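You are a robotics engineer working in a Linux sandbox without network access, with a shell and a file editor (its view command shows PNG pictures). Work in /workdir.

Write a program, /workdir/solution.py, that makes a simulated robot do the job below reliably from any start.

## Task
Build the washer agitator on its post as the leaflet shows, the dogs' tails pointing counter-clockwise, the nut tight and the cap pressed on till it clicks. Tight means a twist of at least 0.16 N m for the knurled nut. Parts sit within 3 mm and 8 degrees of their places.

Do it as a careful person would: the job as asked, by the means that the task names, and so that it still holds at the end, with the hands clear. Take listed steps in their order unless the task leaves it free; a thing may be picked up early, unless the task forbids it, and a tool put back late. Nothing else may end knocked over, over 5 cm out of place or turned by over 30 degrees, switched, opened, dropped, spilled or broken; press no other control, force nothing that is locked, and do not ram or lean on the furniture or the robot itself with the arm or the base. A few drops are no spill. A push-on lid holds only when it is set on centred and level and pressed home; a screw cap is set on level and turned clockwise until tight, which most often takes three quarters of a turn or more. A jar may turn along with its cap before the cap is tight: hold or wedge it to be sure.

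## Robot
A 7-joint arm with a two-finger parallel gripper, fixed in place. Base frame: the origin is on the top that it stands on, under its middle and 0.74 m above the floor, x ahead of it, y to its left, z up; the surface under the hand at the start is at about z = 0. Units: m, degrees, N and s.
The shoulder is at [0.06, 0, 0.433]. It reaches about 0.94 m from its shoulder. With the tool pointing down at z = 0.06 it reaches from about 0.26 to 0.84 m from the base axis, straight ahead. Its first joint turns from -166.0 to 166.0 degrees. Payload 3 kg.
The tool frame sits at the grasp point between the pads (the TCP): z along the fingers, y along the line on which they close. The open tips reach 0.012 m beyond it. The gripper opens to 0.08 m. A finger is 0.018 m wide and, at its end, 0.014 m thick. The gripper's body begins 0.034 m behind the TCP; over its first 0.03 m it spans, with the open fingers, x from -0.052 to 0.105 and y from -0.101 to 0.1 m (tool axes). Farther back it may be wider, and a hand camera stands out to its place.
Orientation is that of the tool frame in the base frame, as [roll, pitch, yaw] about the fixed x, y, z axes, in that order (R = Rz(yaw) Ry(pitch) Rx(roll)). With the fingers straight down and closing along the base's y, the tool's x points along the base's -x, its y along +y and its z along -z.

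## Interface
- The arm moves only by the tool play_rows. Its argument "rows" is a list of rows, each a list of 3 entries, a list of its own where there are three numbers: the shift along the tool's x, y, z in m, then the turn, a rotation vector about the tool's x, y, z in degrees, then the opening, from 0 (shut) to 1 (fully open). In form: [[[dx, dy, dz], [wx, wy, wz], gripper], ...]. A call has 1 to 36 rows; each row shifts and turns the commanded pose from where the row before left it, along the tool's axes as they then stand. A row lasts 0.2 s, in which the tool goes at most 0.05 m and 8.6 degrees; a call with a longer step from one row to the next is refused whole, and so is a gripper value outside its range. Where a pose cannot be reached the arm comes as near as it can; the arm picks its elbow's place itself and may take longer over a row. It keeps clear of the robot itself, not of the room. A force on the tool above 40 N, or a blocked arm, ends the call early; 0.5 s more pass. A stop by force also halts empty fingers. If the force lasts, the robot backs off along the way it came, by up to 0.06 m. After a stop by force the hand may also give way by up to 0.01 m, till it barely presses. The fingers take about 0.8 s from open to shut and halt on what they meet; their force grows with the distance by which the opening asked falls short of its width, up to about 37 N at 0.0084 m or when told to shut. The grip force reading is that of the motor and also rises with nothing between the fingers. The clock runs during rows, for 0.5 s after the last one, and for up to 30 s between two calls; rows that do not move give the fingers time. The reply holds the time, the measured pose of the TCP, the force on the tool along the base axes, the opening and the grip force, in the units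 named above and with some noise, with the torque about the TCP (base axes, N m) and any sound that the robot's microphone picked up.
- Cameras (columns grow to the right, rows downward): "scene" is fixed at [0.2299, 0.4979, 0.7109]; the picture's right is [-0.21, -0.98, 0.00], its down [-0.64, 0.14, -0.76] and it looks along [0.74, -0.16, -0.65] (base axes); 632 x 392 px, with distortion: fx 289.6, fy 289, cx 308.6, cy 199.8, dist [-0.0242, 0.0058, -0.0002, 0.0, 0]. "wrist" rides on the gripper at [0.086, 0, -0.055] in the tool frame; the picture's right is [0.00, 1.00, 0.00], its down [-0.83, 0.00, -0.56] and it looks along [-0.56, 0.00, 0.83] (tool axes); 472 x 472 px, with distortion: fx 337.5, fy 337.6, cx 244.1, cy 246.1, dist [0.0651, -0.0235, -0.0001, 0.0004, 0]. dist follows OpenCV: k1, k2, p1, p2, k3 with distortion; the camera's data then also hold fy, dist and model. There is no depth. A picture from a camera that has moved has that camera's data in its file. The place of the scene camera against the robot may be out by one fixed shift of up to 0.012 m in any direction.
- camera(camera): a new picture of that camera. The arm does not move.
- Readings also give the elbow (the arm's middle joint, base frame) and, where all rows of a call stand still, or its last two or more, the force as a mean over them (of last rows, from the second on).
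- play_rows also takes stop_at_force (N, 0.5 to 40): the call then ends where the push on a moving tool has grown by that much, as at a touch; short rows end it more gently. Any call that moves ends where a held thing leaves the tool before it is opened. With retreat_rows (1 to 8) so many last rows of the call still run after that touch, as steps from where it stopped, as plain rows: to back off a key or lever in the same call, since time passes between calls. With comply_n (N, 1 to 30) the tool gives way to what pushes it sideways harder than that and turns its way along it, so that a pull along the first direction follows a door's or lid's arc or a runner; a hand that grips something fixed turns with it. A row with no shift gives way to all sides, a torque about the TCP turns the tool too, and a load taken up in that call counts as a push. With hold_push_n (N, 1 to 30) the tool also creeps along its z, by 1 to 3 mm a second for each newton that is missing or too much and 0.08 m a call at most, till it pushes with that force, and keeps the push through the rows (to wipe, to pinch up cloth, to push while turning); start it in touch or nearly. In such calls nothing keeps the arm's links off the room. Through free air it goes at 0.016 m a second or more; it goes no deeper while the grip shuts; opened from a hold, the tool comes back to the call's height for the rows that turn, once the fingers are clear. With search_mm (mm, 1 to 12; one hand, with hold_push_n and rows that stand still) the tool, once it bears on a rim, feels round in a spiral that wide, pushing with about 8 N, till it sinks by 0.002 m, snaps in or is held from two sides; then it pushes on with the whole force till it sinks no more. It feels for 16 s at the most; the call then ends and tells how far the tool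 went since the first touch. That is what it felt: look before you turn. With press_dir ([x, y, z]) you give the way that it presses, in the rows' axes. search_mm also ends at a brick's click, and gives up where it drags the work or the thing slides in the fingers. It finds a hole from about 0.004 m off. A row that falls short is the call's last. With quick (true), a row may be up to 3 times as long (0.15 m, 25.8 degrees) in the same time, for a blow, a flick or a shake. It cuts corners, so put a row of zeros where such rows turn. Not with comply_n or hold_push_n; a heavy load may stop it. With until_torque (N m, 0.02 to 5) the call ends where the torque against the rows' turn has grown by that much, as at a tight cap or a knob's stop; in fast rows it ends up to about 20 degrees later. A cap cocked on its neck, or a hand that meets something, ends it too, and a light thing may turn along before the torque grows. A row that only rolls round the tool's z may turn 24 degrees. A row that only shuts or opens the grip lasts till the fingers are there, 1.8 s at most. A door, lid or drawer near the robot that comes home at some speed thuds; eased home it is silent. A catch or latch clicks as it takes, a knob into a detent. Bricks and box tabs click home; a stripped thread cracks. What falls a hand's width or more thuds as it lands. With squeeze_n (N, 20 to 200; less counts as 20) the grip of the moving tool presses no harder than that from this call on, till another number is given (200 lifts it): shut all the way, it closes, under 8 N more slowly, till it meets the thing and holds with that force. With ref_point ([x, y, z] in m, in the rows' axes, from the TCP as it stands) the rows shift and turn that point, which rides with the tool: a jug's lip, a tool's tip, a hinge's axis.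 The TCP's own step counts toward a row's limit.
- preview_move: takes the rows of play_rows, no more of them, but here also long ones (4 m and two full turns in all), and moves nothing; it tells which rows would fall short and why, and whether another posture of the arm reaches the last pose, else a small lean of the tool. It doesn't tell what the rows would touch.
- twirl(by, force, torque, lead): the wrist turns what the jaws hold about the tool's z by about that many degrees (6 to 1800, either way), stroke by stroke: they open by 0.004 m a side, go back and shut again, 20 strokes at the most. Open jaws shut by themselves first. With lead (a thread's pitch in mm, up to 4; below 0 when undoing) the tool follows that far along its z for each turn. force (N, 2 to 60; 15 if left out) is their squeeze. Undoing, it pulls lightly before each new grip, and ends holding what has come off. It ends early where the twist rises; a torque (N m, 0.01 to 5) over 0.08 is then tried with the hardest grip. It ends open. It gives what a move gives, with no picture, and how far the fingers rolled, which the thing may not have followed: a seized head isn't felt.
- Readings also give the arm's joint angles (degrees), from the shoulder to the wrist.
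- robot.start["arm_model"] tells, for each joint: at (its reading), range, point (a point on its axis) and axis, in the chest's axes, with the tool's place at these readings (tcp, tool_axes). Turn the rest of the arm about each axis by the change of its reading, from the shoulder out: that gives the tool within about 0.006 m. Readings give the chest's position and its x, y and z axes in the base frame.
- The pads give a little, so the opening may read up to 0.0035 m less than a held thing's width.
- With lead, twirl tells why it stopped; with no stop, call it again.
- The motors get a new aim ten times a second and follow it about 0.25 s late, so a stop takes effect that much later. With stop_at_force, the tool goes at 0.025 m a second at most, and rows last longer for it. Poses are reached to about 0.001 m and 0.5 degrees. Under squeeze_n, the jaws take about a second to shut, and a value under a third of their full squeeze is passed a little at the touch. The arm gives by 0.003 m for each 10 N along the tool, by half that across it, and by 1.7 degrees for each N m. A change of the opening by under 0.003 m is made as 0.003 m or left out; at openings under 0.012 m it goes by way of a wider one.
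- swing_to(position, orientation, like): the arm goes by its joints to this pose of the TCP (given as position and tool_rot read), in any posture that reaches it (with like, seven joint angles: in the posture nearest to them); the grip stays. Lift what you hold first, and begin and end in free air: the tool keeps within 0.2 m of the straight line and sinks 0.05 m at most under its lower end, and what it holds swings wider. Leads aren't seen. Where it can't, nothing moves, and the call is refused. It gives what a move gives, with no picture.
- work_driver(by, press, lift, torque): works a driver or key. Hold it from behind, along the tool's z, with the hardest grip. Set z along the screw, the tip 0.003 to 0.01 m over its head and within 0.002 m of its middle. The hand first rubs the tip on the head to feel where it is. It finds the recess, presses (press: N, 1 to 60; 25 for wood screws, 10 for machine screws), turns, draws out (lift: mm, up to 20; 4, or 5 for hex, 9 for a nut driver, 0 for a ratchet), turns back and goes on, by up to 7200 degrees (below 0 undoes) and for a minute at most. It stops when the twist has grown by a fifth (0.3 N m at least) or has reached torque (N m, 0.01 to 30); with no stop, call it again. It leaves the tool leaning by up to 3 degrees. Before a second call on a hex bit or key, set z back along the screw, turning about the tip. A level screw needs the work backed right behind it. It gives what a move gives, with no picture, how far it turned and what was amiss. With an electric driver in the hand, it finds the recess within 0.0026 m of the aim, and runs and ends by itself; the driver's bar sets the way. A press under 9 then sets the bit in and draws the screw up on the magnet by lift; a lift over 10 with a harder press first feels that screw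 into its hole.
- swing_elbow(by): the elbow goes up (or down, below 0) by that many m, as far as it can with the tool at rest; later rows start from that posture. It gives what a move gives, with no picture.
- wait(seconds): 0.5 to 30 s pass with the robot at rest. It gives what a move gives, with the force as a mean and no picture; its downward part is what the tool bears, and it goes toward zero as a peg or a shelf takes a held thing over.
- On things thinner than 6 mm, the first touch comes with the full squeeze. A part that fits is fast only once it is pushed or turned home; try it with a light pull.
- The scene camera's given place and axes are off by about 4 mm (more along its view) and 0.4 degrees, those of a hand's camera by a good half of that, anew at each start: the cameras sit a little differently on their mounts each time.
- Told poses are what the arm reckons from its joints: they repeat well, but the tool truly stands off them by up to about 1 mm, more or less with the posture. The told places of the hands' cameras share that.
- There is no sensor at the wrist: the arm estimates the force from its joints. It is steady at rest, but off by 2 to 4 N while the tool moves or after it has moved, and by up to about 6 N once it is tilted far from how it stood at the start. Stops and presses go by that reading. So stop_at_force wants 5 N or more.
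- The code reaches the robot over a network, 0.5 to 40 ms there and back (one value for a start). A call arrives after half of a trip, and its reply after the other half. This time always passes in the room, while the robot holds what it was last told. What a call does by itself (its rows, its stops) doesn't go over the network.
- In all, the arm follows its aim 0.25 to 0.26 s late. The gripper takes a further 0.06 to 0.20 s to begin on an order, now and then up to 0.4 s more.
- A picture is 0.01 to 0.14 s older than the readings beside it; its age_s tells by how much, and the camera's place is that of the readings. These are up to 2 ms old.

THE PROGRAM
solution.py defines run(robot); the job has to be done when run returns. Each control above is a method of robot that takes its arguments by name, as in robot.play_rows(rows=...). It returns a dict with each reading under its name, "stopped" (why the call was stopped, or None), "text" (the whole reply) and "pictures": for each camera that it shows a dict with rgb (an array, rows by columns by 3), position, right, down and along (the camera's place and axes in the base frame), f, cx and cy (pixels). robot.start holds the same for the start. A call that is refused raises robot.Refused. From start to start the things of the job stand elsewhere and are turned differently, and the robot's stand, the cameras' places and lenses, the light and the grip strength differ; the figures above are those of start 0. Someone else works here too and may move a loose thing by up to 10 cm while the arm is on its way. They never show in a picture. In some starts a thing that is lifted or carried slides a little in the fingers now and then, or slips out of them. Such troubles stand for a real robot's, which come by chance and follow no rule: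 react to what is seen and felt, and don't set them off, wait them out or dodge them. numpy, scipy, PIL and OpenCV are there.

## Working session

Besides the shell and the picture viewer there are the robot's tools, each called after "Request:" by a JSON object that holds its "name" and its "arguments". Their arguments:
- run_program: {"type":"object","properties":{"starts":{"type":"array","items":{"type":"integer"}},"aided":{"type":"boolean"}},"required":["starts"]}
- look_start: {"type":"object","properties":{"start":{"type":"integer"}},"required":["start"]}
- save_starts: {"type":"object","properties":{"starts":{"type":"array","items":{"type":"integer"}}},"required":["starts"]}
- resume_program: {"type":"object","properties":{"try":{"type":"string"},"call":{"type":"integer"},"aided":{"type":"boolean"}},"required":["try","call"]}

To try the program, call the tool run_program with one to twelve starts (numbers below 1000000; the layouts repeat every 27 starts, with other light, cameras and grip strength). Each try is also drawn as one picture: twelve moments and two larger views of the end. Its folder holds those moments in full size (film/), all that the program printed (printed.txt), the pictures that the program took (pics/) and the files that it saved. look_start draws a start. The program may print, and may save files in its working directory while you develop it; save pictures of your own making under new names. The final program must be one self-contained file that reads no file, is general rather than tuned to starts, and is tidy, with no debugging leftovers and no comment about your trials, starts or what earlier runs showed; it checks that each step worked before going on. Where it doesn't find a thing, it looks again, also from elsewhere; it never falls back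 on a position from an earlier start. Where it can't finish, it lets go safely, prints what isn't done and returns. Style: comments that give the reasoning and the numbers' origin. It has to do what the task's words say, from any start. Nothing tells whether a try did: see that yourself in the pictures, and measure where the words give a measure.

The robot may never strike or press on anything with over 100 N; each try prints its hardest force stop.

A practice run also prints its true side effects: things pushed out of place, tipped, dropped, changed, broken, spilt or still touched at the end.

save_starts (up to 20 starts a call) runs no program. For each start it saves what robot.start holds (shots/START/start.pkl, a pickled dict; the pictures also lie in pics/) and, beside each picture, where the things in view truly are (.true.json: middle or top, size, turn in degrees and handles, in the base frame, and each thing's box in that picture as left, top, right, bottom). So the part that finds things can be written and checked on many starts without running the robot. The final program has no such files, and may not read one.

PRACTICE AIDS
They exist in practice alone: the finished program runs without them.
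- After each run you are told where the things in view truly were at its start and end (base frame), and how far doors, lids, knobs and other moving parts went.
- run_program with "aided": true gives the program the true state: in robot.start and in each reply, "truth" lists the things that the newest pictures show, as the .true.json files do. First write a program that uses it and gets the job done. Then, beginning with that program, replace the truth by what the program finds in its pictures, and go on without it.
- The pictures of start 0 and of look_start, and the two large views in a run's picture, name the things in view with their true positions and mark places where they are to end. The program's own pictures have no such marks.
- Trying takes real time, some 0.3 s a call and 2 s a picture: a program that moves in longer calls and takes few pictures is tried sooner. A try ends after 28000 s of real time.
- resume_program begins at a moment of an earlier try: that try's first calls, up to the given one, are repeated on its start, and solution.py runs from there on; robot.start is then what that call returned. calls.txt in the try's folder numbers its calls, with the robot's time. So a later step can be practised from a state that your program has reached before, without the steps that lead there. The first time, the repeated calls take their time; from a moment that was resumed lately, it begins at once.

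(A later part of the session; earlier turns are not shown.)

View /workdir/tmp/m.png

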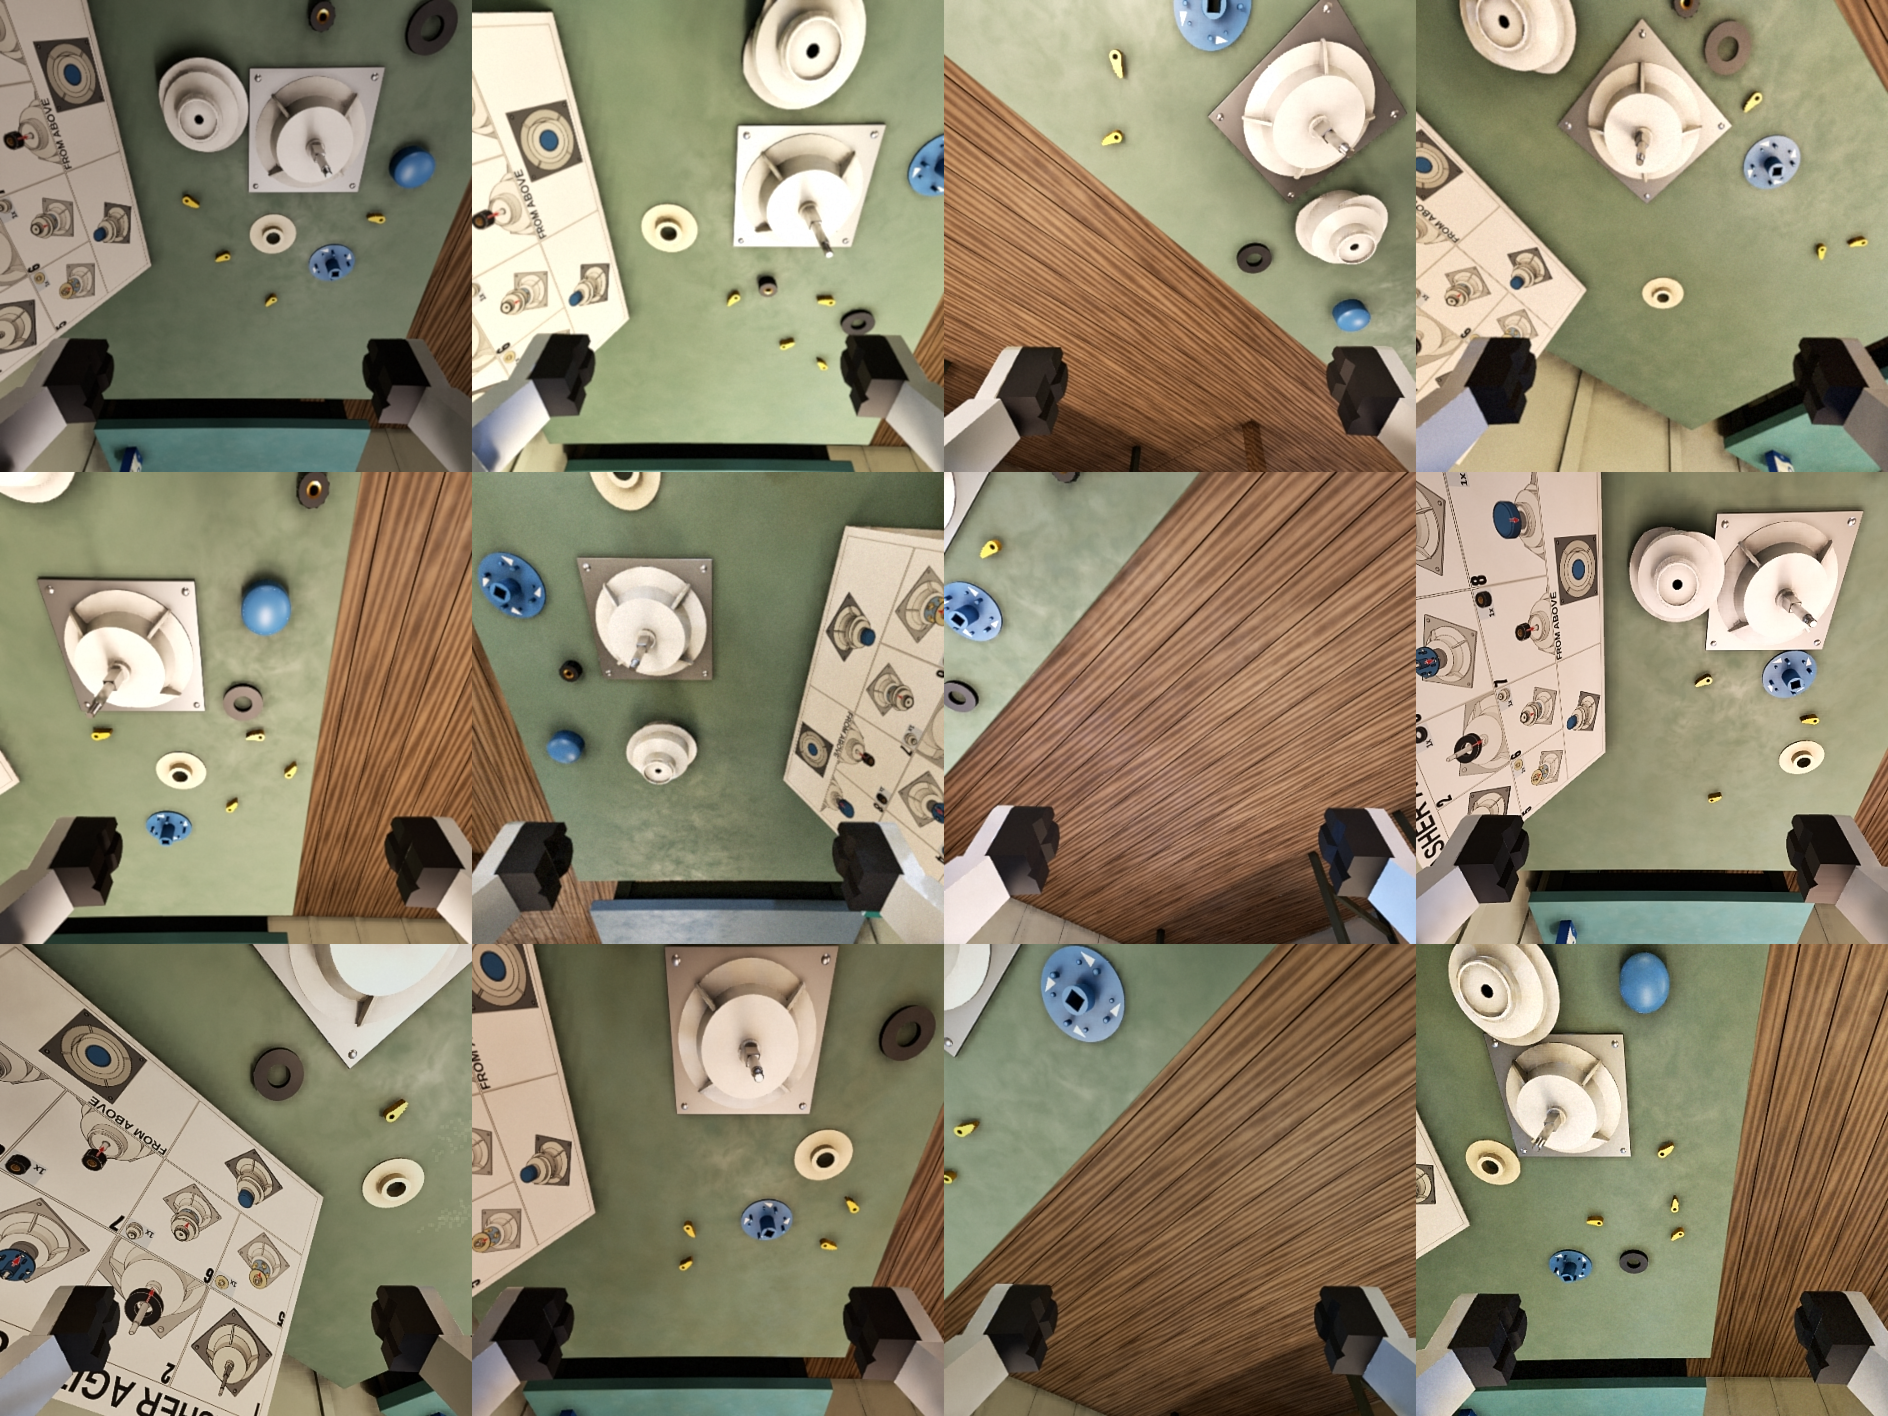

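View /workdir/tmp/m2.png

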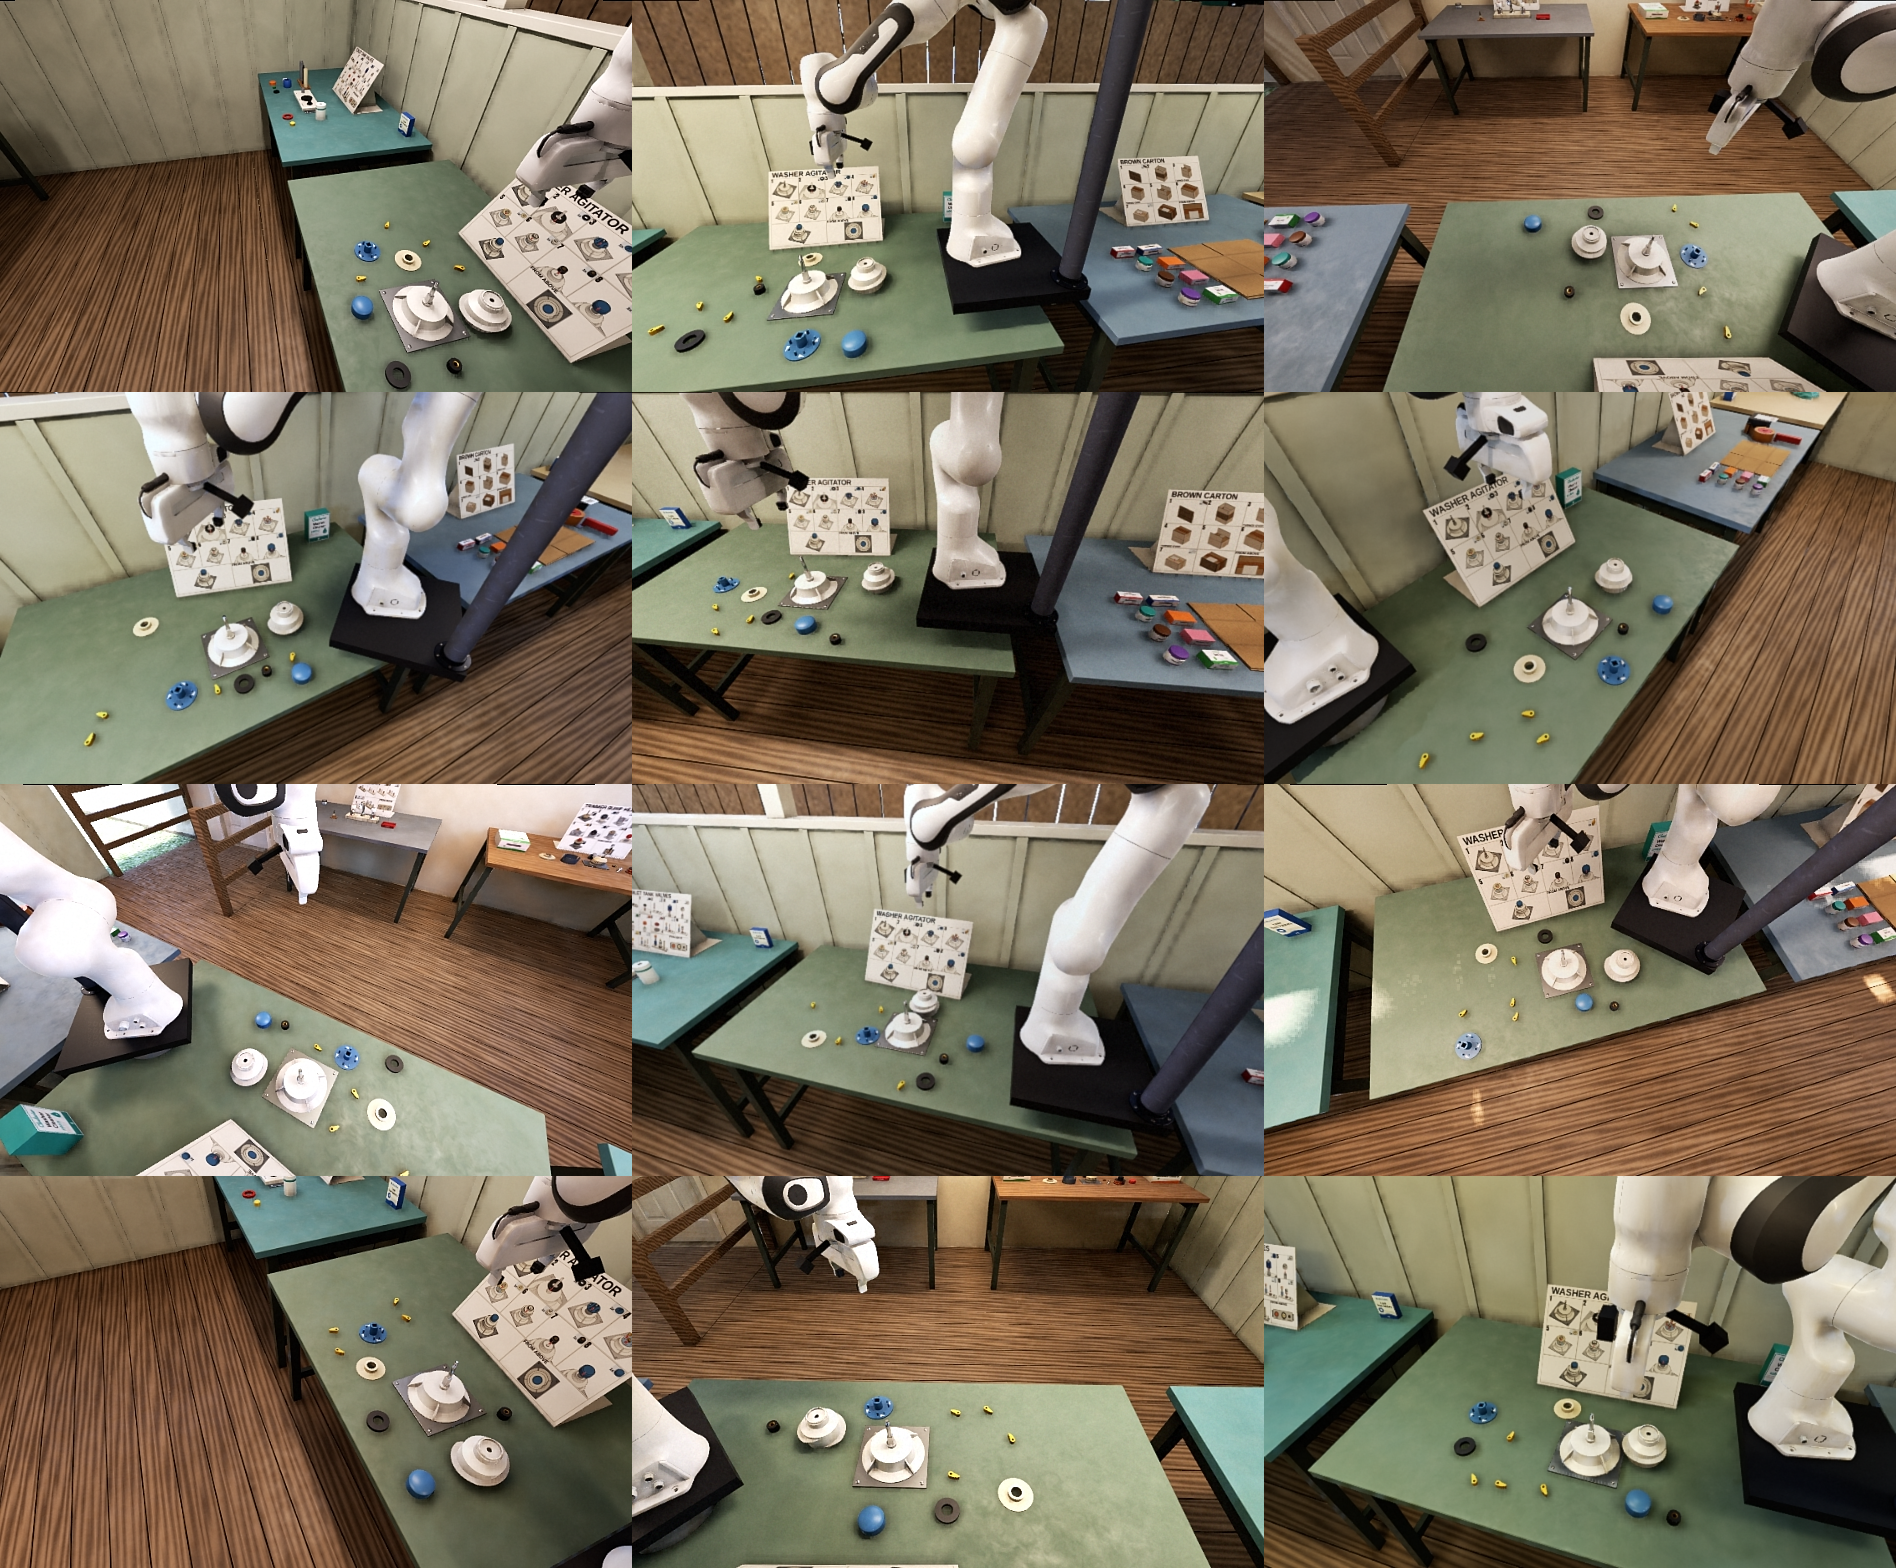

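```bash
cd /workdir; python3 -c "
import pickle, json, numpy as np
for i in range(28):
    s=pickle.load(open(f'shots/{i}/start.pkl','rb'))
    T={}
    for c in ('scene','wrist'):
        for t in json.load(open(f'shots/{i}/pics/000_{c}.true.json'))['things']:
            T[(t['name'],tuple(t['centre']))]=t
    print('--',i,s['position'],s['tool_rot'],s['joint angles'],s['chest position'], 'scene',s['pictures']['scene']['position'], s['pictures']['wrist']['f'])
    print('   ', '; '.join(f\"{t['name'].split()[-1]} {t['centre'][0]:.2f},{t['centre'][1]:.2f} r{np.hypot(*t['centre'][:2]):.2f} y{t['yaw']:.0f}\" for t in T.values()))
    print('   ', set((t['name'].split()[-1],tuple(t['size']),tuple(t['foot_top_z'])) for t in T.values() if t['name'].split()[-1] in ('ring','auger')), set(k for t in T.values() for k in t) - {'name','centre','size','yaw','tilt','foot_top_z','box'})
"
```

```text
-- 0 [0.484, 0.0377, 0.43] [180.0, 0.0, 180.0] [2.4, -21.1, 2.5, 141.0, 1.0, 60.0, 4.2] [0.0001, 0.0, 0.4329] scene [0.2299 0.4979 0.7109] 337.5
    ring 0.42,0.26 r0.49 y-115; cam 0.77,0.20 r0.79 y-174; dog 0.67,0.25 r0.72 y-178; dog 0.85,0.09 r0.86 y-122; dog 0.64,-0.04 r0.64 y-23; dog 0.75,0.00 r0.75 y-150; keeper 0.70,0.09 r0.71 y168; auger 0.50,-0.01 r0.50 y-81; nut 0.40,0.13 r0.42 y107; cap 0.58,0.28 r0.65 y-100; leaflet 0.56,-0.23 r0.61 y-178
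    {('ring', (0.052, 0.052, 0.01), (0.0, 0.01)), ('auger', (0.105, 0.116, 0.082), (0.0, 0.082))} set()
-- 1 [0.4363, -0.0786, 0.3492] [180.0, 0.0, 180.0] [-11.7, -21.9, -0.1, 154.7, 0.0, 47.1, -11.8] [0.0001, -0.0, 0.4332] scene [0.2184 0.638  0.5543] 337.5
    ring 0.78,0.16 r0.80 y9; cam 0.51,0.20 r0.54 y-9; dog 0.89,0.12 r0.89 y137; dog 0.73,0.10 r0.73 y-177; dog 0.83,0.05 r0.83 y39; dog 0.72,-0.05 r0.73 y-120; keeper 0.60,-0.14 r0.61 y66; auger 0.38,0.01 r0.38 y-111; nut 0.70,0.00 r0.70 y126; cap 0.38,0.22 r0.44 y-161; leaflet 0.56,-0.33 r0.65 y-178
    {('ring', (0.052, 0.052, 0.01), (0.0, 0.01)), ('auger', (0.105, 0.116, 0.082), (0.0, 0.082))} set()
-- 2 [0.471, 0.092, 0.386] [180.0, 0.1, 179.9] [9.9, -18.7, 2.7, 145.8, 1.1, 52.8, 11.8] [-0.0, -0.0001, 0.433] scene [0.4057 0.6438 0.7093] 337.5
    ring 0.70,0.19 r0.73 y-116; cam 0.38,0.12 r0.40 y87; dog 0.31,0.20 r0.37 y0; dog 0.22,0.26 r0.34 y-136; dog 0.51,-0.01 r0.51 y-149; dog 0.43,0.01 r0.43 y-72; keeper 0.41,0.39 r0.56 y126; auger 0.64,0.31 r0.71 y-152; nut 0.58,0.45 r0.74 y-136; cap 0.82,0.37 r0.90 y143
    {('ring', (0.052, 0.052, 0.01), (0.0, 0.01)), ('auger', (0.105, 0.116, 0.082), (0.0, 0.082))} set()
-- 3 [0.3878, 0.2842, 0.4278] [179.9, 0.0, 179.9] [39.0, -19.4, 1.8, 139.9, 0.8, 59.5, 40.5] [-0.0, -0.0001, 0.433] scene [0.0531 0.6411 0.7103] 337.5
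    ring 0.34,0.36 r0.50 y123; cam 0.49,0.45 r0.66 y-85; dog 0.24,0.25 r0.35 y22; dog 0.64,0.56 r0.85 y-72; dog 0.62,0.61 r0.87 y-157; dog 0.40,0.40 r0.57 y-123; keeper 0.74,0.29 r0.80 y-177; auger 0.31,0.13 r0.34 y-19; nut 0.30,0.31 r0.43 y-110; cap 0.20,0.29 r0.35 y-132
    {('ring', (0.052, 0.052, 0.01), (0.0, 0.01)), ('auger', (0.105, 0.116, 0.082), (0.0, 0.082))} set()
-- 4 [0.4533, 0.1724, 0.3436] [-180.0, 0.0, -180.0] [22.0, -13.1, 1.7, 147.3, 0.6, 45.8, 23.2] [-0.0, 0.0001, 0.4329] scene [0.0509 0.6399 0.551 ] 337.5
    ring 0.61,0.17 r0.63 y75; cam 0.87,0.03 r0.87 y-94; dog 0.67,0.18 r0.69 y-166; dog 0.66,-0.03 r0.66 y19; dog 0.73,0.24 r0.77 y70; dog 0.81,0.15 r0.83 y62; keeper 0.74,0.07 r0.74 y31; auger 0.33,-0.02 r0.33 y-90; nut 0.38,0.23 r0.44 y-26; cap 0.48,0.19 r0.52 y79
    {('ring', (0.052, 0.052, 0.01), (0.0, 0.01)), ('auger', (0.105, 0.116, 0.082), (0.0, 0.082))} set()
-- 5 [0.4347, -0.1951, 0.4201] [180.0, 0.1, 179.9] [-14.2, -21.6, -12.7, 142.5, -5.3, 58.6, -23.1] [0.0003, -0.0, 0.433] scene [ 0.0572 -0.6442  0.71  ] 337.5
    ring 0.30,-0.13 r0.33 y56; cam 0.46,-0.46 r0.65 y57; dog 0.04,-0.28 r0.28 y128; dog 0.15,-0.32 r0.35 y-120; dog 0.23,-0.43 r0.49 y76; dog 0.25,-0.37 r0.45 y46; keeper 0.34,-0.29 r0.44 y102; auger 0.72,-0.28 r0.77 y-35; nut 0.58,-0.41 r0.71 y-73; cap 0.72,-0.45 r0.85 y167; leaflet 0.61,0.05 r0.61 y-3
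    {('ring', (0.052, 0.052, 0.01), (0.0, 0.01)), ('auger', (0.105, 0.116, 0.082), (0.0, 0.082))} set()
-- 6 [0.533, 0.0143, 0.426] [-180.0, -0.1, 180.0] [0.2, -12.2, 1.5, 133.1, 0.4, 59.3, 1.4] [0.0002, -0.0002, 0.433] scene [ 0.4024 -0.4922  0.7092] 337.5
    ring 0.73,-0.35 r0.82 y-93; cam 0.60,-0.29 r0.67 y42; dog 0.62,-0.60 r0.86 y-66; dog 0.58,-0.40 r0.70 y-160; dog 0.52,-0.23 r0.57 y-139; dog 0.49,-0.46 r0.67 y-82; keeper 0.63,-0.47 r0.78 y54; auger 0.29,-0.24 r0.38 y37; nut 0.44,-0.12 r0.45 y105; cap 0.37,-0.08 r0.38 y15
    {('ring', (0.052, 0.052, 0.01), (0.0, 0.01)), ('auger', (0.105, 0.116, 0.082), (0.0, 0.082))} set()
-- 7 [0.4616, -0.1715, 0.419] [180.0, -0.1, -180.0] [-6.7, -19.0, -15.6, 140.1, -5.9, 58.5, -18.4] [0.0001, 0.0001, 0.433] scene [0.2225 0.6395 0.7118] 337.5
    ring 0.38,0.16 r0.41 y81; cam 0.62,0.03 r0.62 y21; dog 0.62,-0.10 r0.63 y-145; dog 0.44,0.19 r0.48 y-9; dog 0.88,-0.06 r0.89 y36; dog 0.70,0.08 r0.70 y-169; keeper 0.78,0.08 r0.79 y-151; auger 0.47,-0.15 r0.50 y177; nut 0.34,0.07 r0.35 y-137; cap 0.26,-0.01 r0.26 y-29; leaflet 0.55,-0.35 r0.65 y175
    {('ring', (0.052, 0.052, 0.01), (0.0, 0.01)), ('auger', (0.105, 0.116, 0.082), (0.0, 0.082))} set()
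-- 8 [0.3275, 0.2893, 0.3265] [179.9, 0.0, -179.9] [46.4, -17.4, 0.9, 154.6, 0.4, 42.7, 46.8] [0.0001, 0.0001, 0.433] scene [0.0521 0.6463 0.707 ] 337.5
    ring 0.34,0.33 r0.47 y-139; cam 0.34,0.77 r0.84 y-80; dog 0.42,0.70 r0.81 y174; dog 0.30,0.59 r0.66 y-147; dog 0.39,0.46 r0.60 y59; dog 0.27,0.62 r0.68 y-162; keeper 0.49,0.49 r0.69 y-38; auger 0.05,0.30 r0.31 y-47; nut 0.01,0.43 r0.44 y33; cap 0.10,0.47 r0.48 y-83; leaflet 0.44,0.18 r0.47 y-132
    {('ring', (0.052, 0.052, 0.01), (0.0, 0.01)), ('auger', (0.105, 0.116, 0.082), (0.0, 0.082))} set()
-- 9 [0.5436, -0.0064, 0.3655] [-180.0, 0.0, -180.0] [-1.0, -6.1, 0.3, 136.1, 0.1, 50.0, -0.8] [0.0002, 0.0, 0.433] scene [0.2275 0.497  0.7091] 337.5
    ring 0.53,0.20 r0.57 y-126; cam 0.80,0.08 r0.80 y-113; dog 0.77,0.20 r0.79 y138; dog 0.89,-0.06 r0.89 y51; dog 0.82,-0.04 r0.82 y-55; dog 0.85,0.18 r0.87 y-9; keeper 0.69,0.14 r0.70 y-106; auger 0.35,0.06 r0.36 y-32; nut 0.44,-0.09 r0.44 y-77; cap 0.36,0.20 r0.41 y86; leaflet 0.57,-0.28 r0.64 y179
    {('ring', (0.052, 0.052, 0.01), (0.0, 0.01)), ('auger', (0.105, 0.116, 0.082), (0.0, 0.082))} set()
-- 10 [0.5515, -0.0029, 0.3351] [180.0, 0.0, 180.0] [28.1, -2.3, -28.4, 136.4, -1.5, 45.6, 0.8] [-0.0001, -0.0, 0.433] scene [ 0.2264 -0.6434  0.71  ] 337.5
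    ring 0.44,-0.44 r0.62 y121; cam 0.50,-0.11 r0.51 y50; dog 0.68,-0.42 r0.80 y-15; dog 0.64,-0.27 r0.69 y31; dog 0.50,-0.40 r0.64 y-147; dog 0.71,-0.33 r0.78 y-171; keeper 0.57,-0.52 r0.78 y-62; auger 0.35,-0.07 r0.36 y-117; nut 0.26,0.03 r0.26 y57; cap 0.30,-0.35 r0.47 y-99
    {('ring', (0.052, 0.052, 0.01), (0.0, 0.01)), ('auger', (0.105, 0.116, 0.082), (0.0, 0.082))} set()
-- 11 [0.4106, 0.2587, 0.4079] [180.0, 0.0, -180.0] [43.8, -17.9, -7.1, 141.4, -2.6, 56.4, 38.5] [0.0, 0.0001, 0.4329] scene [0.4028 0.6405 0.7107] 337.5
    ring 0.80,0.21 r0.83 y-174; cam 0.81,0.09 r0.82 y10; dog 0.73,0.29 r0.79 y-131; dog 0.70,0.15 r0.72 y-180; dog 0.56,0.27 r0.62 y45; dog 0.66,0.28 r0.72 y96; keeper 0.59,0.00 r0.59 y-165; auger 0.36,0.09 r0.37 y-177; nut 0.27,0.25 r0.37 y58; cap 0.35,0.24 r0.43 y-93
    {('ring', (0.052, 0.052, 0.01), (0.0, 0.01)), ('auger', (0.105, 0.116, 0.082), (0.0, 0.082))} set()
-- 12 [0.4251, 0.2336, 0.3997] [-180.0, 0.0, -180.0] [30.6, -17.5, 1.9, 142.5, 0.7, 55.1, 32.0] [0.0001, 0.0, 0.4331] scene [ 0.2204 -0.4907  0.7101] 337.5
    ring 0.60,0.07 r0.60 y109; cam 0.52,-0.13 r0.54 y-95; dog 0.40,0.15 r0.42 y-8; dog 0.60,0.14 r0.62 y69; dog 0.59,-0.02 r0.59 y-57; dog 0.71,0.16 r0.73 y-109; keeper 0.77,-0.00 r0.77 y38; auger 0.20,0.01 r0.21 y-16; nut 0.34,0.08 r0.35 y112; cap 0.33,0.17 r0.37 y149
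    {('ring', (0.052, 0.052, 0.01), (0.0, 0.01)), ('auger', (0.105, 0.116, 0.082), (0.0, 0.082))} set()
-- 13 [0.4595, -0.1078, 0.4267] [-179.9, 0.0, 179.9] [-13.4, -22.9, -1.6, 143.2, -0.8, 59.7, -14.4] [-0.0001, -0.0001, 0.4328] scene [0.399  0.4889 0.5523] 337.5
    ring 0.78,0.08 r0.79 y82; cam 0.64,0.08 r0.64 y-59; dog 0.49,0.18 r0.52 y-67; dog 0.79,-0.00 r0.79 y124; dog 0.73,0.20 r0.76 y37; dog 0.77,-0.12 r0.78 y-128; keeper 0.65,-0.06 r0.65 y-48; auger 0.30,0.05 r0.30 y-78; nut 0.32,-0.13 r0.34 y-50; cap 0.17,0.10 r0.20 y67; leaflet 0.42,-0.35 r0.55 y-170
    {('ring', (0.052, 0.052, 0.01), (0.0, 0.01)), ('auger', (0.105, 0.116, 0.082), (0.0, 0.082))} set()
-- 14 [0.4662, -0.1332, 0.324] [179.9, -0.1, -180.0] [14.4, -13.2, -33.2, 148.6, -10.5, 43.1, -10.4] [-0.0001, 0.0001, 0.433] scene [0.2296 0.4958 0.5515] 337.5
    ring 0.73,0.15 r0.74 y-31; cam 0.34,0.11 r0.36 y71; dog 0.85,0.06 r0.86 y45; dog 0.60,0.17 r0.62 y-68; dog 0.77,0.07 r0.77 y174; dog 0.64,-0.05 r0.64 y-98; keeper 0.56,-0.13 r0.57 y109; auger 0.31,-0.08 r0.32 y-35; nut 0.25,0.20 r0.33 y-2; cap 0.63,0.07 r0.64 y-127; leaflet 0.39,-0.32 r0.50 y175
    {('ring', (0.052, 0.052, 0.01), (0.0, 0.01)), ('auger', (0.105, 0.116, 0.082), (0.0, 0.082))} set()
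-- 15 [0.3963, -0.1181, 0.4241] [180.0, 0.0, -180.0] [-12.6, -34.3, -6.3, 152.5, -4.0, 61.7, -16.0] [-0.0001, 0.0, 0.433] scene [0.2287 0.6446 0.7112] 337.5
    ring 0.84,0.18 r0.86 y137; cam 0.59,-0.01 r0.59 y-87; dog 0.67,0.35 r0.75 y111; dog 0.46,0.25 r0.52 y16; dog 0.68,0.07 r0.69 y50; dog 0.61,0.30 r0.68 y45; keeper 0.46,-0.03 r0.46 y131; auger 0.26,0.07 r0.27 y-112; nut 0.50,0.31 r0.59 y-93; cap 0.27,0.22 r0.35 y-154; leaflet 0.56,-0.20 r0.59 y-179
    {('ring', (0.052, 0.052, 0.01), (0.0, 0.01)), ('auger', (0.105, 0.116, 0.082), (0.0, 0.082))} set()
-- 16 [0.469, 0.306, 0.328] [180.0, 0.1, 180.0] [36.2, 1.7, 0.6, 133.0, 0.0, 45.2, 36.8] [0.0, -0.0, 0.4329] scene [0.0589 0.4928 0.5529] 337.5
    ring 0.60,-0.01 r0.60 y-37; cam 0.56,-0.11 r0.57 y163; dog 0.63,0.15 r0.65 y-42; dog 0.71,-0.00 r0.72 y55; dog 0.38,-0.09 r0.39 y-12; dog 0.56,0.18 r0.59 y110; keeper 0.85,-0.01 r0.86 y132; auger 0.26,0.04 r0.26 y177; nut 0.31,0.18 r0.36 y-150; cap 0.43,0.20 r0.48 y108
    {('ring', (0.052, 0.052, 0.01), (0.0, 0.01)), ('auger', (0.105, 0.116, 0.082), (0.0, 0.082))} set()
-- 17 [0.4011, -0.1827, 0.397] [180.0, 0.1, -180.0] [-22.2, -26.2, -5.9, 150.5, -3.0, 55.5, -25.7] [-0.0001, 0.0002, 0.433] scene [0.0554 0.4904 0.5522] 337.5
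    ring 0.53,0.31 r0.62 y107; cam 0.46,-0.01 r0.46 y-110; dog 0.69,0.19 r0.72 y-7; dog 0.83,0.19 r0.86 y168; dog 0.61,0.01 r0.62 y-85; dog 0.62,0.35 r0.71 y-106; keeper 0.81,0.02 r0.81 y-126; auger 0.27,0.10 r0.29 y-159; nut 0.34,0.21 r0.40 y-84; cap 0.31,0.31 r0.44 y-154; leaflet 0.51,-0.21 r0.55 y-171
    {('ring', (0.052, 0.052, 0.01), (0.0, 0.01)), ('auger', (0.105, 0.116, 0.082), (0.0, 0.082))} set()
-- 18 [0.3881, 0.2948, 0.4255] [-180.0, 0.0, 180.0] [40.2, -17.9, 1.7, 138.8, 0.6, 59.1, 41.5] [-0.0001, 0.0, 0.4329] scene [0.0603 0.6432 0.5548] 337.5
    ring 0.38,0.18 r0.42 y-116; cam 0.85,0.06 r0.85 y-16; dog 0.77,-0.08 r0.78 y-76; dog 0.60,0.21 r0.64 y180; dog 0.50,0.18 r0.53 y-135; dog 0.82,0.19 r0.84 y-80; keeper 0.49,-0.12 r0.51 y9; auger 0.31,-0.11 r0.33 y149; nut 0.64,0.18 r0.67 y-91; cap 0.26,0.06 r0.27 y28
    {('ring', (0.052, 0.052, 0.01), (0.0, 0.01)), ('auger', (0.105, 0.116, 0.082), (0.0, 0.082))} set()
-- 19 [0.1847, 0.326, 0.3977] [-180.0, 0.0, 180.0] [67.1, -33.8, 1.9, 156.3, 1.3, 57.6, 68.0] [0.0001, 0.0, 0.433] scene [0.3967 0.4961 0.7073] 337.5
    ring 0.62,0.27 r0.67 y176; cam 0.69,0.11 r0.70 y2; dog 0.79,0.34 r0.86 y11; dog 0.70,0.21 r0.73 y-34; dog 0.49,-0.03 r0.49 y145; dog 0.85,0.15 r0.86 y-20; keeper 0.63,-0.02 r0.63 y54; auger 0.32,0.16 r0.35 y-87; nut 0.48,0.27 r0.55 y-58; cap 0.42,-0.01 r0.42 y-99
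    {('ring', (0.052, 0.052, 0.01), (0.0, 0.01)), ('auger', (0.105, 0.116, 0.082), (0.0, 0.082))} set()
-- 20 [0.4088, 0.3338, 0.3833] [180.0, 0.0, -180.0] [40.3, -7.7, 3.4, 135.0, 0.6, 52.7, 43.3] [-0.0001, 0.0, 0.4331] scene [ 0.0611 -0.4975  0.7128] 337.5
    ring 0.72,0.10 r0.73 y111; cam 0.65,-0.12 r0.66 y44; dog 0.59,0.23 r0.64 y-117; dog 0.65,-0.00 r0.65 y70; dog 0.49,0.15 r0.51 y136; dog 0.87,0.19 r0.89 y134; keeper 0.83,-0.08 r0.84 y-68; auger 0.35,0.15 r0.38 y33; nut 0.58,0.15 r0.60 y-8; cap 0.47,0.23 r0.52 y88
    {('ring', (0.052, 0.052, 0.01), (0.0, 0.01)), ('auger', (0.105, 0.116, 0.082), (0.0, 0.082))} set()
-- 21 [0.4245, -0.0404, 0.373] [-180.0, 0.0, 180.0] [-6.0, -27.9, -0.3, 155.8, -0.2, 52.1, -6.1] [0.0002, -0.0, 0.4329] scene [0.225  0.6422 0.7101] 337.5
    ring 0.70,0.23 r0.73 y-153; cam 0.24,0.14 r0.28 y-124; dog 0.73,-0.00 r0.73 y-130; dog 0.51,0.21 r0.55 y4; dog 0.62,0.26 r0.68 y-62; dog 0.72,-0.06 r0.72 y-41; keeper 0.64,0.10 r0.64 y-167; auger 0.28,-0.05 r0.29 y72; nut 0.43,0.28 r0.52 y-3; cap 0.36,0.23 r0.43 y-46; leaflet 0.42,-0.26 r0.49 y178
    {('ring', (0.052, 0.052, 0.01), (0.0, 0.01)), ('auger', (0.105, 0.116, 0.082), (0.0, 0.082))} set()
-- 22 [0.4741, 0.2976, 0.3266] [180.0, 0.0, 180.0] [35.2, 1.7, 0.5, 133.2, 0.0, 45.1, 35.7] [-0.0001, -0.0002, 0.433] scene [0.0603 0.6475 0.5516] 337.5
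    ring 0.70,0.35 r0.78 y118; cam 0.60,0.27 r0.66 y-26; dog 0.56,0.45 r0.72 y-20; dog 0.51,0.43 r0.67 y-128; dog 0.54,0.58 r0.80 y-94; dog 0.63,0.38 r0.74 y-52; keeper 0.39,0.45 r0.59 y176; auger 0.32,0.16 r0.36 y-99; nut 0.34,0.34 r0.48 y74; cap 0.21,0.31 r0.38 y-135; leaflet 0.74,0.12 r0.75 y-143
    {('ring', (0.052, 0.052, 0.01), (0.0, 0.01)), ('auger', (0.105, 0.116, 0.082), (0.0, 0.082))} set()
-- 23 [0.0522, 0.5214, 0.3378] [179.9, 0.0, -180.0] [91.2, 2.4, -0.4, 130.5, 0.0, 47.1, 90.8] [-0.0001, 0.0002, 0.4329] scene [0.221  0.6442 0.7077] 337.5
    ring 0.48,0.45 r0.66 y105; cam 0.48,0.70 r0.85 y135; dog 0.24,0.66 r0.70 y97; dog 0.43,0.38 r0.57 y170; dog 0.52,0.61 r0.80 y118; dog 0.43,0.56 r0.70 y-11; keeper 0.64,0.51 r0.81 y134; auger 0.20,0.27 r0.33 y44; nut 0.10,0.46 r0.47 y31; cap 0.16,0.57 r0.59 y-101
    {('ring', (0.052, 0.052, 0.01), (0.0, 0.01)), ('auger', (0.105, 0.116, 0.082), (0.0, 0.082))} set()
-- 24 [0.2676, 0.2751, 0.4239] [-179.9, 0.0, 180.0] [50.3, -36.5, 2.5, 154.1, 1.7, 62.4, 51.5] [0.0001, -0.0001, 0.4331] scene [0.401  0.4909 0.7101] 337.5
    ring 0.57,0.27 r0.63 y37; cam 0.69,-0.02 r0.69 y86; dog 0.47,0.13 r0.49 y91; dog 0.72,-0.10 r0.73 y49; dog 0.59,0.17 r0.61 y-7; dog 0.80,-0.08 r0.80 y173; keeper 0.88,0.16 r0.90 y4; auger 0.27,-0.05 r0.27 y-8; nut 0.38,-0.13 r0.40 y-128; cap 0.34,0.17 r0.38 y-33
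    {('ring', (0.052, 0.052, 0.01), (0.0, 0.01)), ('auger', (0.105, 0.116, 0.082), (0.0, 0.082))} set()
-- 25 [0.4739, -0.1989, 0.389] [-179.9, 0.0, 179.9] [13.4, -15.5, -38.0, 138.7, -11.8, 54.2, -16.6] [0.0, 0.0, 0.4331] scene [0.2201 0.4892 0.5519] 337.5
    ring 0.76,0.09 r0.76 y-109; cam 0.54,0.26 r0.59 y-46; dog 0.44,0.26 r0.51 y-113; dog 0.62,0.18 r0.65 y93; dog 0.65,0.22 r0.68 y79; dog 0.59,-0.04 r0.59 y-102; keeper 0.86,0.11 r0.87 y91; auger 0.35,-0.04 r0.36 y152; nut 0.27,0.10 r0.29 y-43; cap 0.36,0.24 r0.43 y104; leaflet 0.53,-0.27 r0.60 y172
    {('ring', (0.052, 0.052, 0.01), (0.0, 0.01)), ('auger', (0.105, 0.116, 0.082), (0.0, 0.082))} set()
-- 26 [0.5147, 0.1062, 0.323] [-179.9, 0.0, -179.9] [10.9, -4.6, 2.2, 141.6, 0.1, 43.0, 13.0] [-0.0001, 0.0, 0.433] scene [0.229  0.6433 0.5525] 337.5
    ring 0.69,0.13 r0.70 y-87; cam 0.52,0.34 r0.62 y-29; dog 0.83,0.24 r0.86 y77; dog 0.64,0.33 r0.72 y114; dog 0.61,0.29 r0.67 y113; dog 0.80,0.29 r0.85 y125; keeper 0.58,-0.04 r0.58 y-141; auger 0.35,0.03 r0.35 y39; nut 0.43,0.26 r0.50 y-72; cap 0.35,0.19 r0.40 y95; leaflet 0.64,-0.21 r0.68 y-179
    {('ring', (0.052, 0.052, 0.01), (0.0, 0.01)), ('auger', (0.105, 0.116, 0.082), (0.0, 0.082))} set()
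-- 27 [0.4499, -0.1322, 0.3724] [-179.9, 0.0, 179.9] [-1.1, -20.0, -17.5, 148.3, -7.7, 51.1, -12.7] [-0.0, 0.0, 0.4329] scene [0.4024 0.6404 0.7107] 337.5
    ring 0.42,0.26 r0.49 y-115; cam 0.77,0.20 r0.79 y-174; dog 0.67,0.25 r0.72 y-178; dog 0.85,0.09 r0.86 y-122; dog 0.64,-0.04 r0.64 y-23; dog 0.75,0.00 r0.75 y-150; keeper 0.70,0.09 r0.71 y168; auger 0.50,-0.01 r0.50 y-81; nut 0.40,0.13 r0.42 y107; cap 0.58,0.28 r0.65 y-100; leaflet 0.56,-0.23 r0.61 y-178
    {('ring', (0.052, 0.052, 0.01), (0.0, 0.01)), ('auger', (0.105, 0.116, 0.082), (0.0, 0.082))} set()
```

Request:
{"name": "look_start", "arguments": {"start": 1}}

```text
t: 0.0
position: [0.4363, -0.0786, 0.3492]
tool_rot: [180.0, 0.0, 180.0]
wrist_force: [0.0, 0.0, 0.0]
ft_torque: [0.0, 0.0, 0.0]
opening: 0.0801
grasp_force: 0.0
joint angles: [-11.7, -21.9, -0.1, 154.7, 0.0, 47.1, -11.8]
elbow: [0.0199, 0.008, 0.757]
chest position: [0.0001, -0.0, 0.4332]
chest axes: [[1.0, 0.0, 0.0], [0.0, 1.0, 0.0], [0.0, 0.0, 1.0]]
pictures: runs/003_start1/pics/000_scene.png, runs/003_start1/pics/000_wrist.png
```

```bash
cd /workdir; mkdir -p dev; cat > dev/lib0.py <<'EOF'
import numpy as np, cv2, pickle, time
from scipy.spatial.transform import Rotation as Rot
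np.set_printoptions(precision=4, suppress=True, linewidth=160)
def unit(v):
    v=np.asarray(v,float); return v/np.linalg.norm(v)
def down(yaw):
    """tool pointing down, its -x (the way the camera looks) heading along yaw (deg)"""
    return Rot.from_euler('xyz',[180,0,180+yaw],degrees=True).as_matrix()
CAM_P=np.array([0.086,0,-0.055]); CAM_R=np.array([[0,1,0],[-0.8266,0,-0.5629],[-0.5629,0,0.8266]]).T
class Arm:
    def __init__(s,robot):
        s.robot=robot; s.g=1.0; s.take(robot.start); s.n=0
    def take(s,r):
        s.r=r
        if 'position' in r:
            s.p=np.array(r['position'],float); s.R=Rot.from_euler('xyz',r['tool_rot'],degrees=True).as_matrix()
        return r
    def rows_to(s,p,R,step=0.04,turn=8.0,g=None,p0=None,R0=None):
        p0=s.p if p0 is None else p0; R0=s.R if R0 is None else R0
        g=s.g if g is None else g
        rv=Rot.from_matrix(R0.T@R).as_rotvec(degrees=True)
        n=int(max(1,np.ceil(np.linalg.norm(p-p0)/step),np.ceil(np.linalg.norm(rv)/turn)))
        rows=[];Rc=R0.copy();dR=Rot.from_rotvec(rv/n,degrees=True).as_matrix()
        for i in range(n):
            rows.append([(Rc.T@((p-p0)/n)).tolist(),(rv/n).tolist(),g]); Rc=Rc@dR
        return rows
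    def move(s,p,R=None,step=0.04,turn=8.0,g=None,**k):
        p=np.asarray(p,float); R=s.R if R is None else R
        if g is not None: s.g=g
        rows=s.rows_to(p,R,step,turn)
        for i in range(0,len(rows),36):
            r=s.take(s.robot.play_rows(rows=rows[i:i+36],**k))
            if r['stopped']: print('STOPPED',r['stopped']); break
        return r
    def err(s,p,R):
        return (p-s.p)*1000, Rot.from_matrix(R@s.R.T).as_rotvec(degrees=True)
    def grip(s,g,n=1,**k):
        s.g=g
        return s.take(s.robot.play_rows(rows=[[[0,0,0],[0,0,0],g]]*n,**k))
    def snap(s,name=None,cam='wrist'):
        r=s.robot.camera(camera=cam); pic=r['pictures'][cam]
        if name:
            pickle.dump(dict(pic=pic,p=s.p,R=s.R,truth=r.get('truth'),q=s.r.get('joint angles')),open(name+'.pkl','wb'))
        return pic
    def look_pose(s,target,along,dist,heading):
        """camera at dist from target looking along; picture's down towards heading"""
        a=unit(along); d=np.asarray(heading,float); d=unit(d-a*(d@a)); r=np.cross(d,a)
        Rc=np.array([r,d,a]).T
        R=Rc@CAM_R.T
        R=Rot.from_matrix(R).as_matrix()
        return np.asarray(target)-a*dist-R@CAM_P,R
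EOF
cat > dev/e1.py <<'EOF'
def run(robot):
    a=Arm(robot)
    print(robot.start.keys()); print(robot.start.get('truth'))
    c=np.array([0.562,-0.231,0.133]); n=unit([0,0.81,0.59]); up=np.array([0,-0.59,0.81])
    first=True
    for v in (0.09,0.0,-0.085):
        for u in (-0.14,0,0.14):
            p,R=a.look_pose(c+np.array([u,0,0])+up*v,-n,0.17,up)
            if first: a.move(p+[0,0,0.1],R); first=False
            r=a.move(p,R); print(a.err(p,R))
            a.snap()
    print(r['text']); print(r.keys())
    p,R=a.look_pose(c,-n,0.33,up); a.move(p,R); a.snap()
    print(robot.camera(camera='wrist')['text'])
EOF
cat dev/lib0.py dev/e1.py > solution.py
```

```text
(no output)
```

Request:
{"name": "run_program", "arguments": {"starts": [0], "aided": true}}

```text
start 0: the program ran to its end; ended at 19 s after 22 calls; force stops 0; side effects: none; picture: runs/004_start0/film.png
truly, at the start (base frame, m): bearing ring middle [0.416, 0.257, 0.005], turned -115.0 degrees; ratchet cam middle [0.765, 0.195, 0.017], turned -174.0 degrees; ratchet dog middle [0.671, 0.251, 0.006], turned -178.0 degrees; ratchet dog middle [0.853, 0.09, 0.006], turned -122.0 degrees; ratchet dog middle [0.64, -0.045, 0.006], turned -23.0 degrees; ratchet dog middle [0.749, 0.001, 0.006], turned -150.0 degrees; dog keeper middle [0.704, 0.087, 0.008], turned 168.0 degrees; spiral auger middle [0.498, -0.009, 0.041], turned -81.0 degrees; knurled nut middle [0.403, 0.127, 0.01], turned 107.0 degrees; agitator cap middle [0.583, 0.281, 0.016], turned -100.0 degrees; leaflet middle [0.562, -0.231, 0.133], turned -178.0 degrees
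truly, at the end (base frame, m): bearing ring middle [0.416, 0.257, 0.005], turned -115.0 degrees; ratchet cam middle [0.765, 0.195, 0.017], turned -174.0 degrees; ratchet dog middle [0.671, 0.251, 0.006], turned -178.0 degrees; ratchet dog middle [0.853, 0.09, 0.006], turned -122.0 degrees; ratchet dog middle [0.64, -0.045, 0.006], turned -23.0 degrees; ratchet dog middle [0.749, 0.001, 0.006], turned -150.0 degrees; dog keeper middle [0.704, 0.087, 0.008], turned 168.0 degrees; spiral auger middle [0.498, -0.009, 0.041], turned -81.0 degrees; knurled nut middle [0.403, 0.127, 0.01], turned 107.0 degrees; agitator cap middle [0.583, 0.281, 0.016], turned -100.0 degrees; leaflet middle [0.562, -0.231, 0.133], turned -178.0 degrees
w': -178.0, 'tilt': 0, 'foot_top_z': [0.0, 0.012]}, {'name': 'ratchet dog', 'centre': [0.853, 0.09, 0.006], 'size': [0.012, 0.026, 0.012], 'yaw': -122.0, 'tilt': 0, 'foot_top_z': [0.0, 0.012]}, {'name': 'ratchet dog', 'centre': [0.64, -0.045, 0.006], 'size': [0.012, 0.026, 0.012], 'yaw': -23.0, 'tilt': 0, 'foot_top_z': [0.0, 0.012]}, {'name': 'ratchet dog', 'centre': [0.749, 0.001, 0.006], 'size': [0.012, 0.026, 0.012], 'yaw': -150.0, 'tilt': 0, 'foot_top_z': [0.0, 0.012]}, {'name': 'dog keeper', 'centre': [0.704, 0.087, 0.008], 'size': [0.075, 0.075, 0.015], 'yaw': 168.0, 'tilt': 0, 'foot_top_z': [0.0, 0.015]}, {'name': 'spiral auger', 'centre': [0.498, -0.009, 0.041], 'size': [0.105, 0.116, 0.082], 'yaw': -81.0, 'tilt': 0, 'foot_top_z': [0.0, 0.082]}, {'name': 'knurled nut', 'centre': [0.403, 0.127, 0.01], 'size': [0.027, 0.027, 0.02], 'yaw': 107.0, 'tilt': 0, 'foot_top_z': [0.0, 0.02]}, {'name': 'agitator cap', 'centre': [0.583, 0.281, 0.016], 'size': [0.054, 0.054, 0.031], 'yaw': -100.0, 'tilt': 0, 'foot_top_z': [0.0, 0.031]}, {'name': 'leaflet',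 'centre': [0.562, -0.231, 0.133], 'size': [0.42, 0.193, 0.265], 'yaw': -178.0, 'tilt': 0, 'foot_top_z': [0.0, 0.265]}]
(array([-0.5   , -0.4856, -0.2416]), array([-0.1764, -0.0003, -0.2   ]))
(array([-0.2   , -1.1856,  0.0584]), array([ 0.2237, -0.0939, -0.0661]))
(array([ 0.9   ,  0.4144, -0.4416]), array([ 0.0236, -0.    ,  0.1   ]))
(array([-0.1   ,  0.7144,  0.3584]), array([-0.1764,  0.4711, -0.1676]))
(array([-0.3   ,  0.4144,  0.8584]), array([-0.0762, -0.2826,  0.0008]))
(array([0.    , 0.2144, 0.3584]), array([-0.0759, -0.5652,  0.1016]))
(array([-0.3   ,  0.0644,  2.5084]), array([ 0.1249,  0.7528, -0.0702]))
(array([0.    , 0.3644, 0.6084]), array([-0.0767, -0.1882,  0.2672]))
(array([-0.4   , -0.6356,  0.8084]), array([-0.0748, -0.4712, -0.232 ]))
t: 16.8
position: [0.7024, -0.1423, 0.1406]
tool_rot: [-179.5, 19.6, 90.4]
wrist_force: [-1.0, -0.8, 0.5]
ft_torque: [-0.02, -0.22, 0.0]
opening: 0.0801
grasp_force: 0.1
joint angles: [8.8, 45.0, -19.8, 102.5, -10.3, 33.1, 92.9]
elbow: [0.339, 0.0148, 0.6009]
joints allow a turn about the tool's z of: [60.0, -330.0]
chest position: [0.0001, 0.0, 0.4329]
chest axes: [[1.0, 0.0, 0.0], [0.0, 1.0, 0.0], [0.0, 0.0, 1.0]]
dict_keys(['stopped', 'text', 't', 'position', 'tool_rot', 'wrist_force', 'ft_torque', 'opening', 'grasp_force', 'joint angles', 'elbow', "joints allow a turn about the tool's z of", 'chest position', 'chest axes', 'truth', 'pictures'])
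taken
```

```bash
cd /workdir; ls runs/004_start0 runs/004_start0/pics; cat runs/004_start0/calls.txt | head; python3 -c "
import cv2, numpy as np, glob
f=sorted(glob.glob('runs/004_start0/pics/*wrist.png')); print(f)
ims=[cv2.imread(x)[::-1,::-1] for x in f[-10:]]
cv2.imwrite('tmp/m.png',np.vstack([np.hstack(ims[r*3:r*3+3][::-1]) for r in range(3)]))
cv2.imwrite('tmp/m2.png',cv2.resize(ims[-1],None,fx=2,fy=2,interpolation=cv2.INTER_CUBIC))
"
```

```text
runs/004_start0:
calls.txt
film
film.png
pics
printed.txt
solution.py

runs/004_start0/pics:
000_scene.json
000_scene.png
000_wrist.json
000_wrist.png
003_wrist.json
003_wrist.png
006_wrist.json
006_wrist.png
008_wrist.json
008_wrist.png
010_wrist.json
010_wrist.png
012_wrist.json
012_wrist.png
015_wrist.json
015_wrist.png
017_wrist.json
017_wrist.png
019_wrist.json
019_wrist.png
021_wrist.json
021_wrist.png
024_wrist.json
024_wrist.png
025_wrist.json
025_wrist.png
1 3.0 s play_rows
2 4.1 s play_rows
3 4.1 s camera
4 5.5 s play_rows
5 5.5 s camera
6 6.9 s play_rows
7 6.9 s camera
8 9.1 s play_rows
9 9.1 s camera
10 10.4 s play_rows
['runs/004_start0/pics/000_wrist.png', 'runs/004_start0/pics/003_wrist.png', 'runs/004_start0/pics/006_wrist.png', 'runs/004_start0/pics/008_wrist.png', 'runs/004_start0/pics/010_wrist.png', 'runs/004_start0/pics/012_wrist.png', 'runs/004_start0/pics/015_wrist.png', 'runs/004_start0/pics/017_wrist.png', 'runs/004_start0/pics/019_wrist.png', 'runs/004_start0/pics/021_wrist.png', 'runs/004_start0/pics/024_wrist.png', 'runs/004_start0/pics/025_wrist.png']
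```

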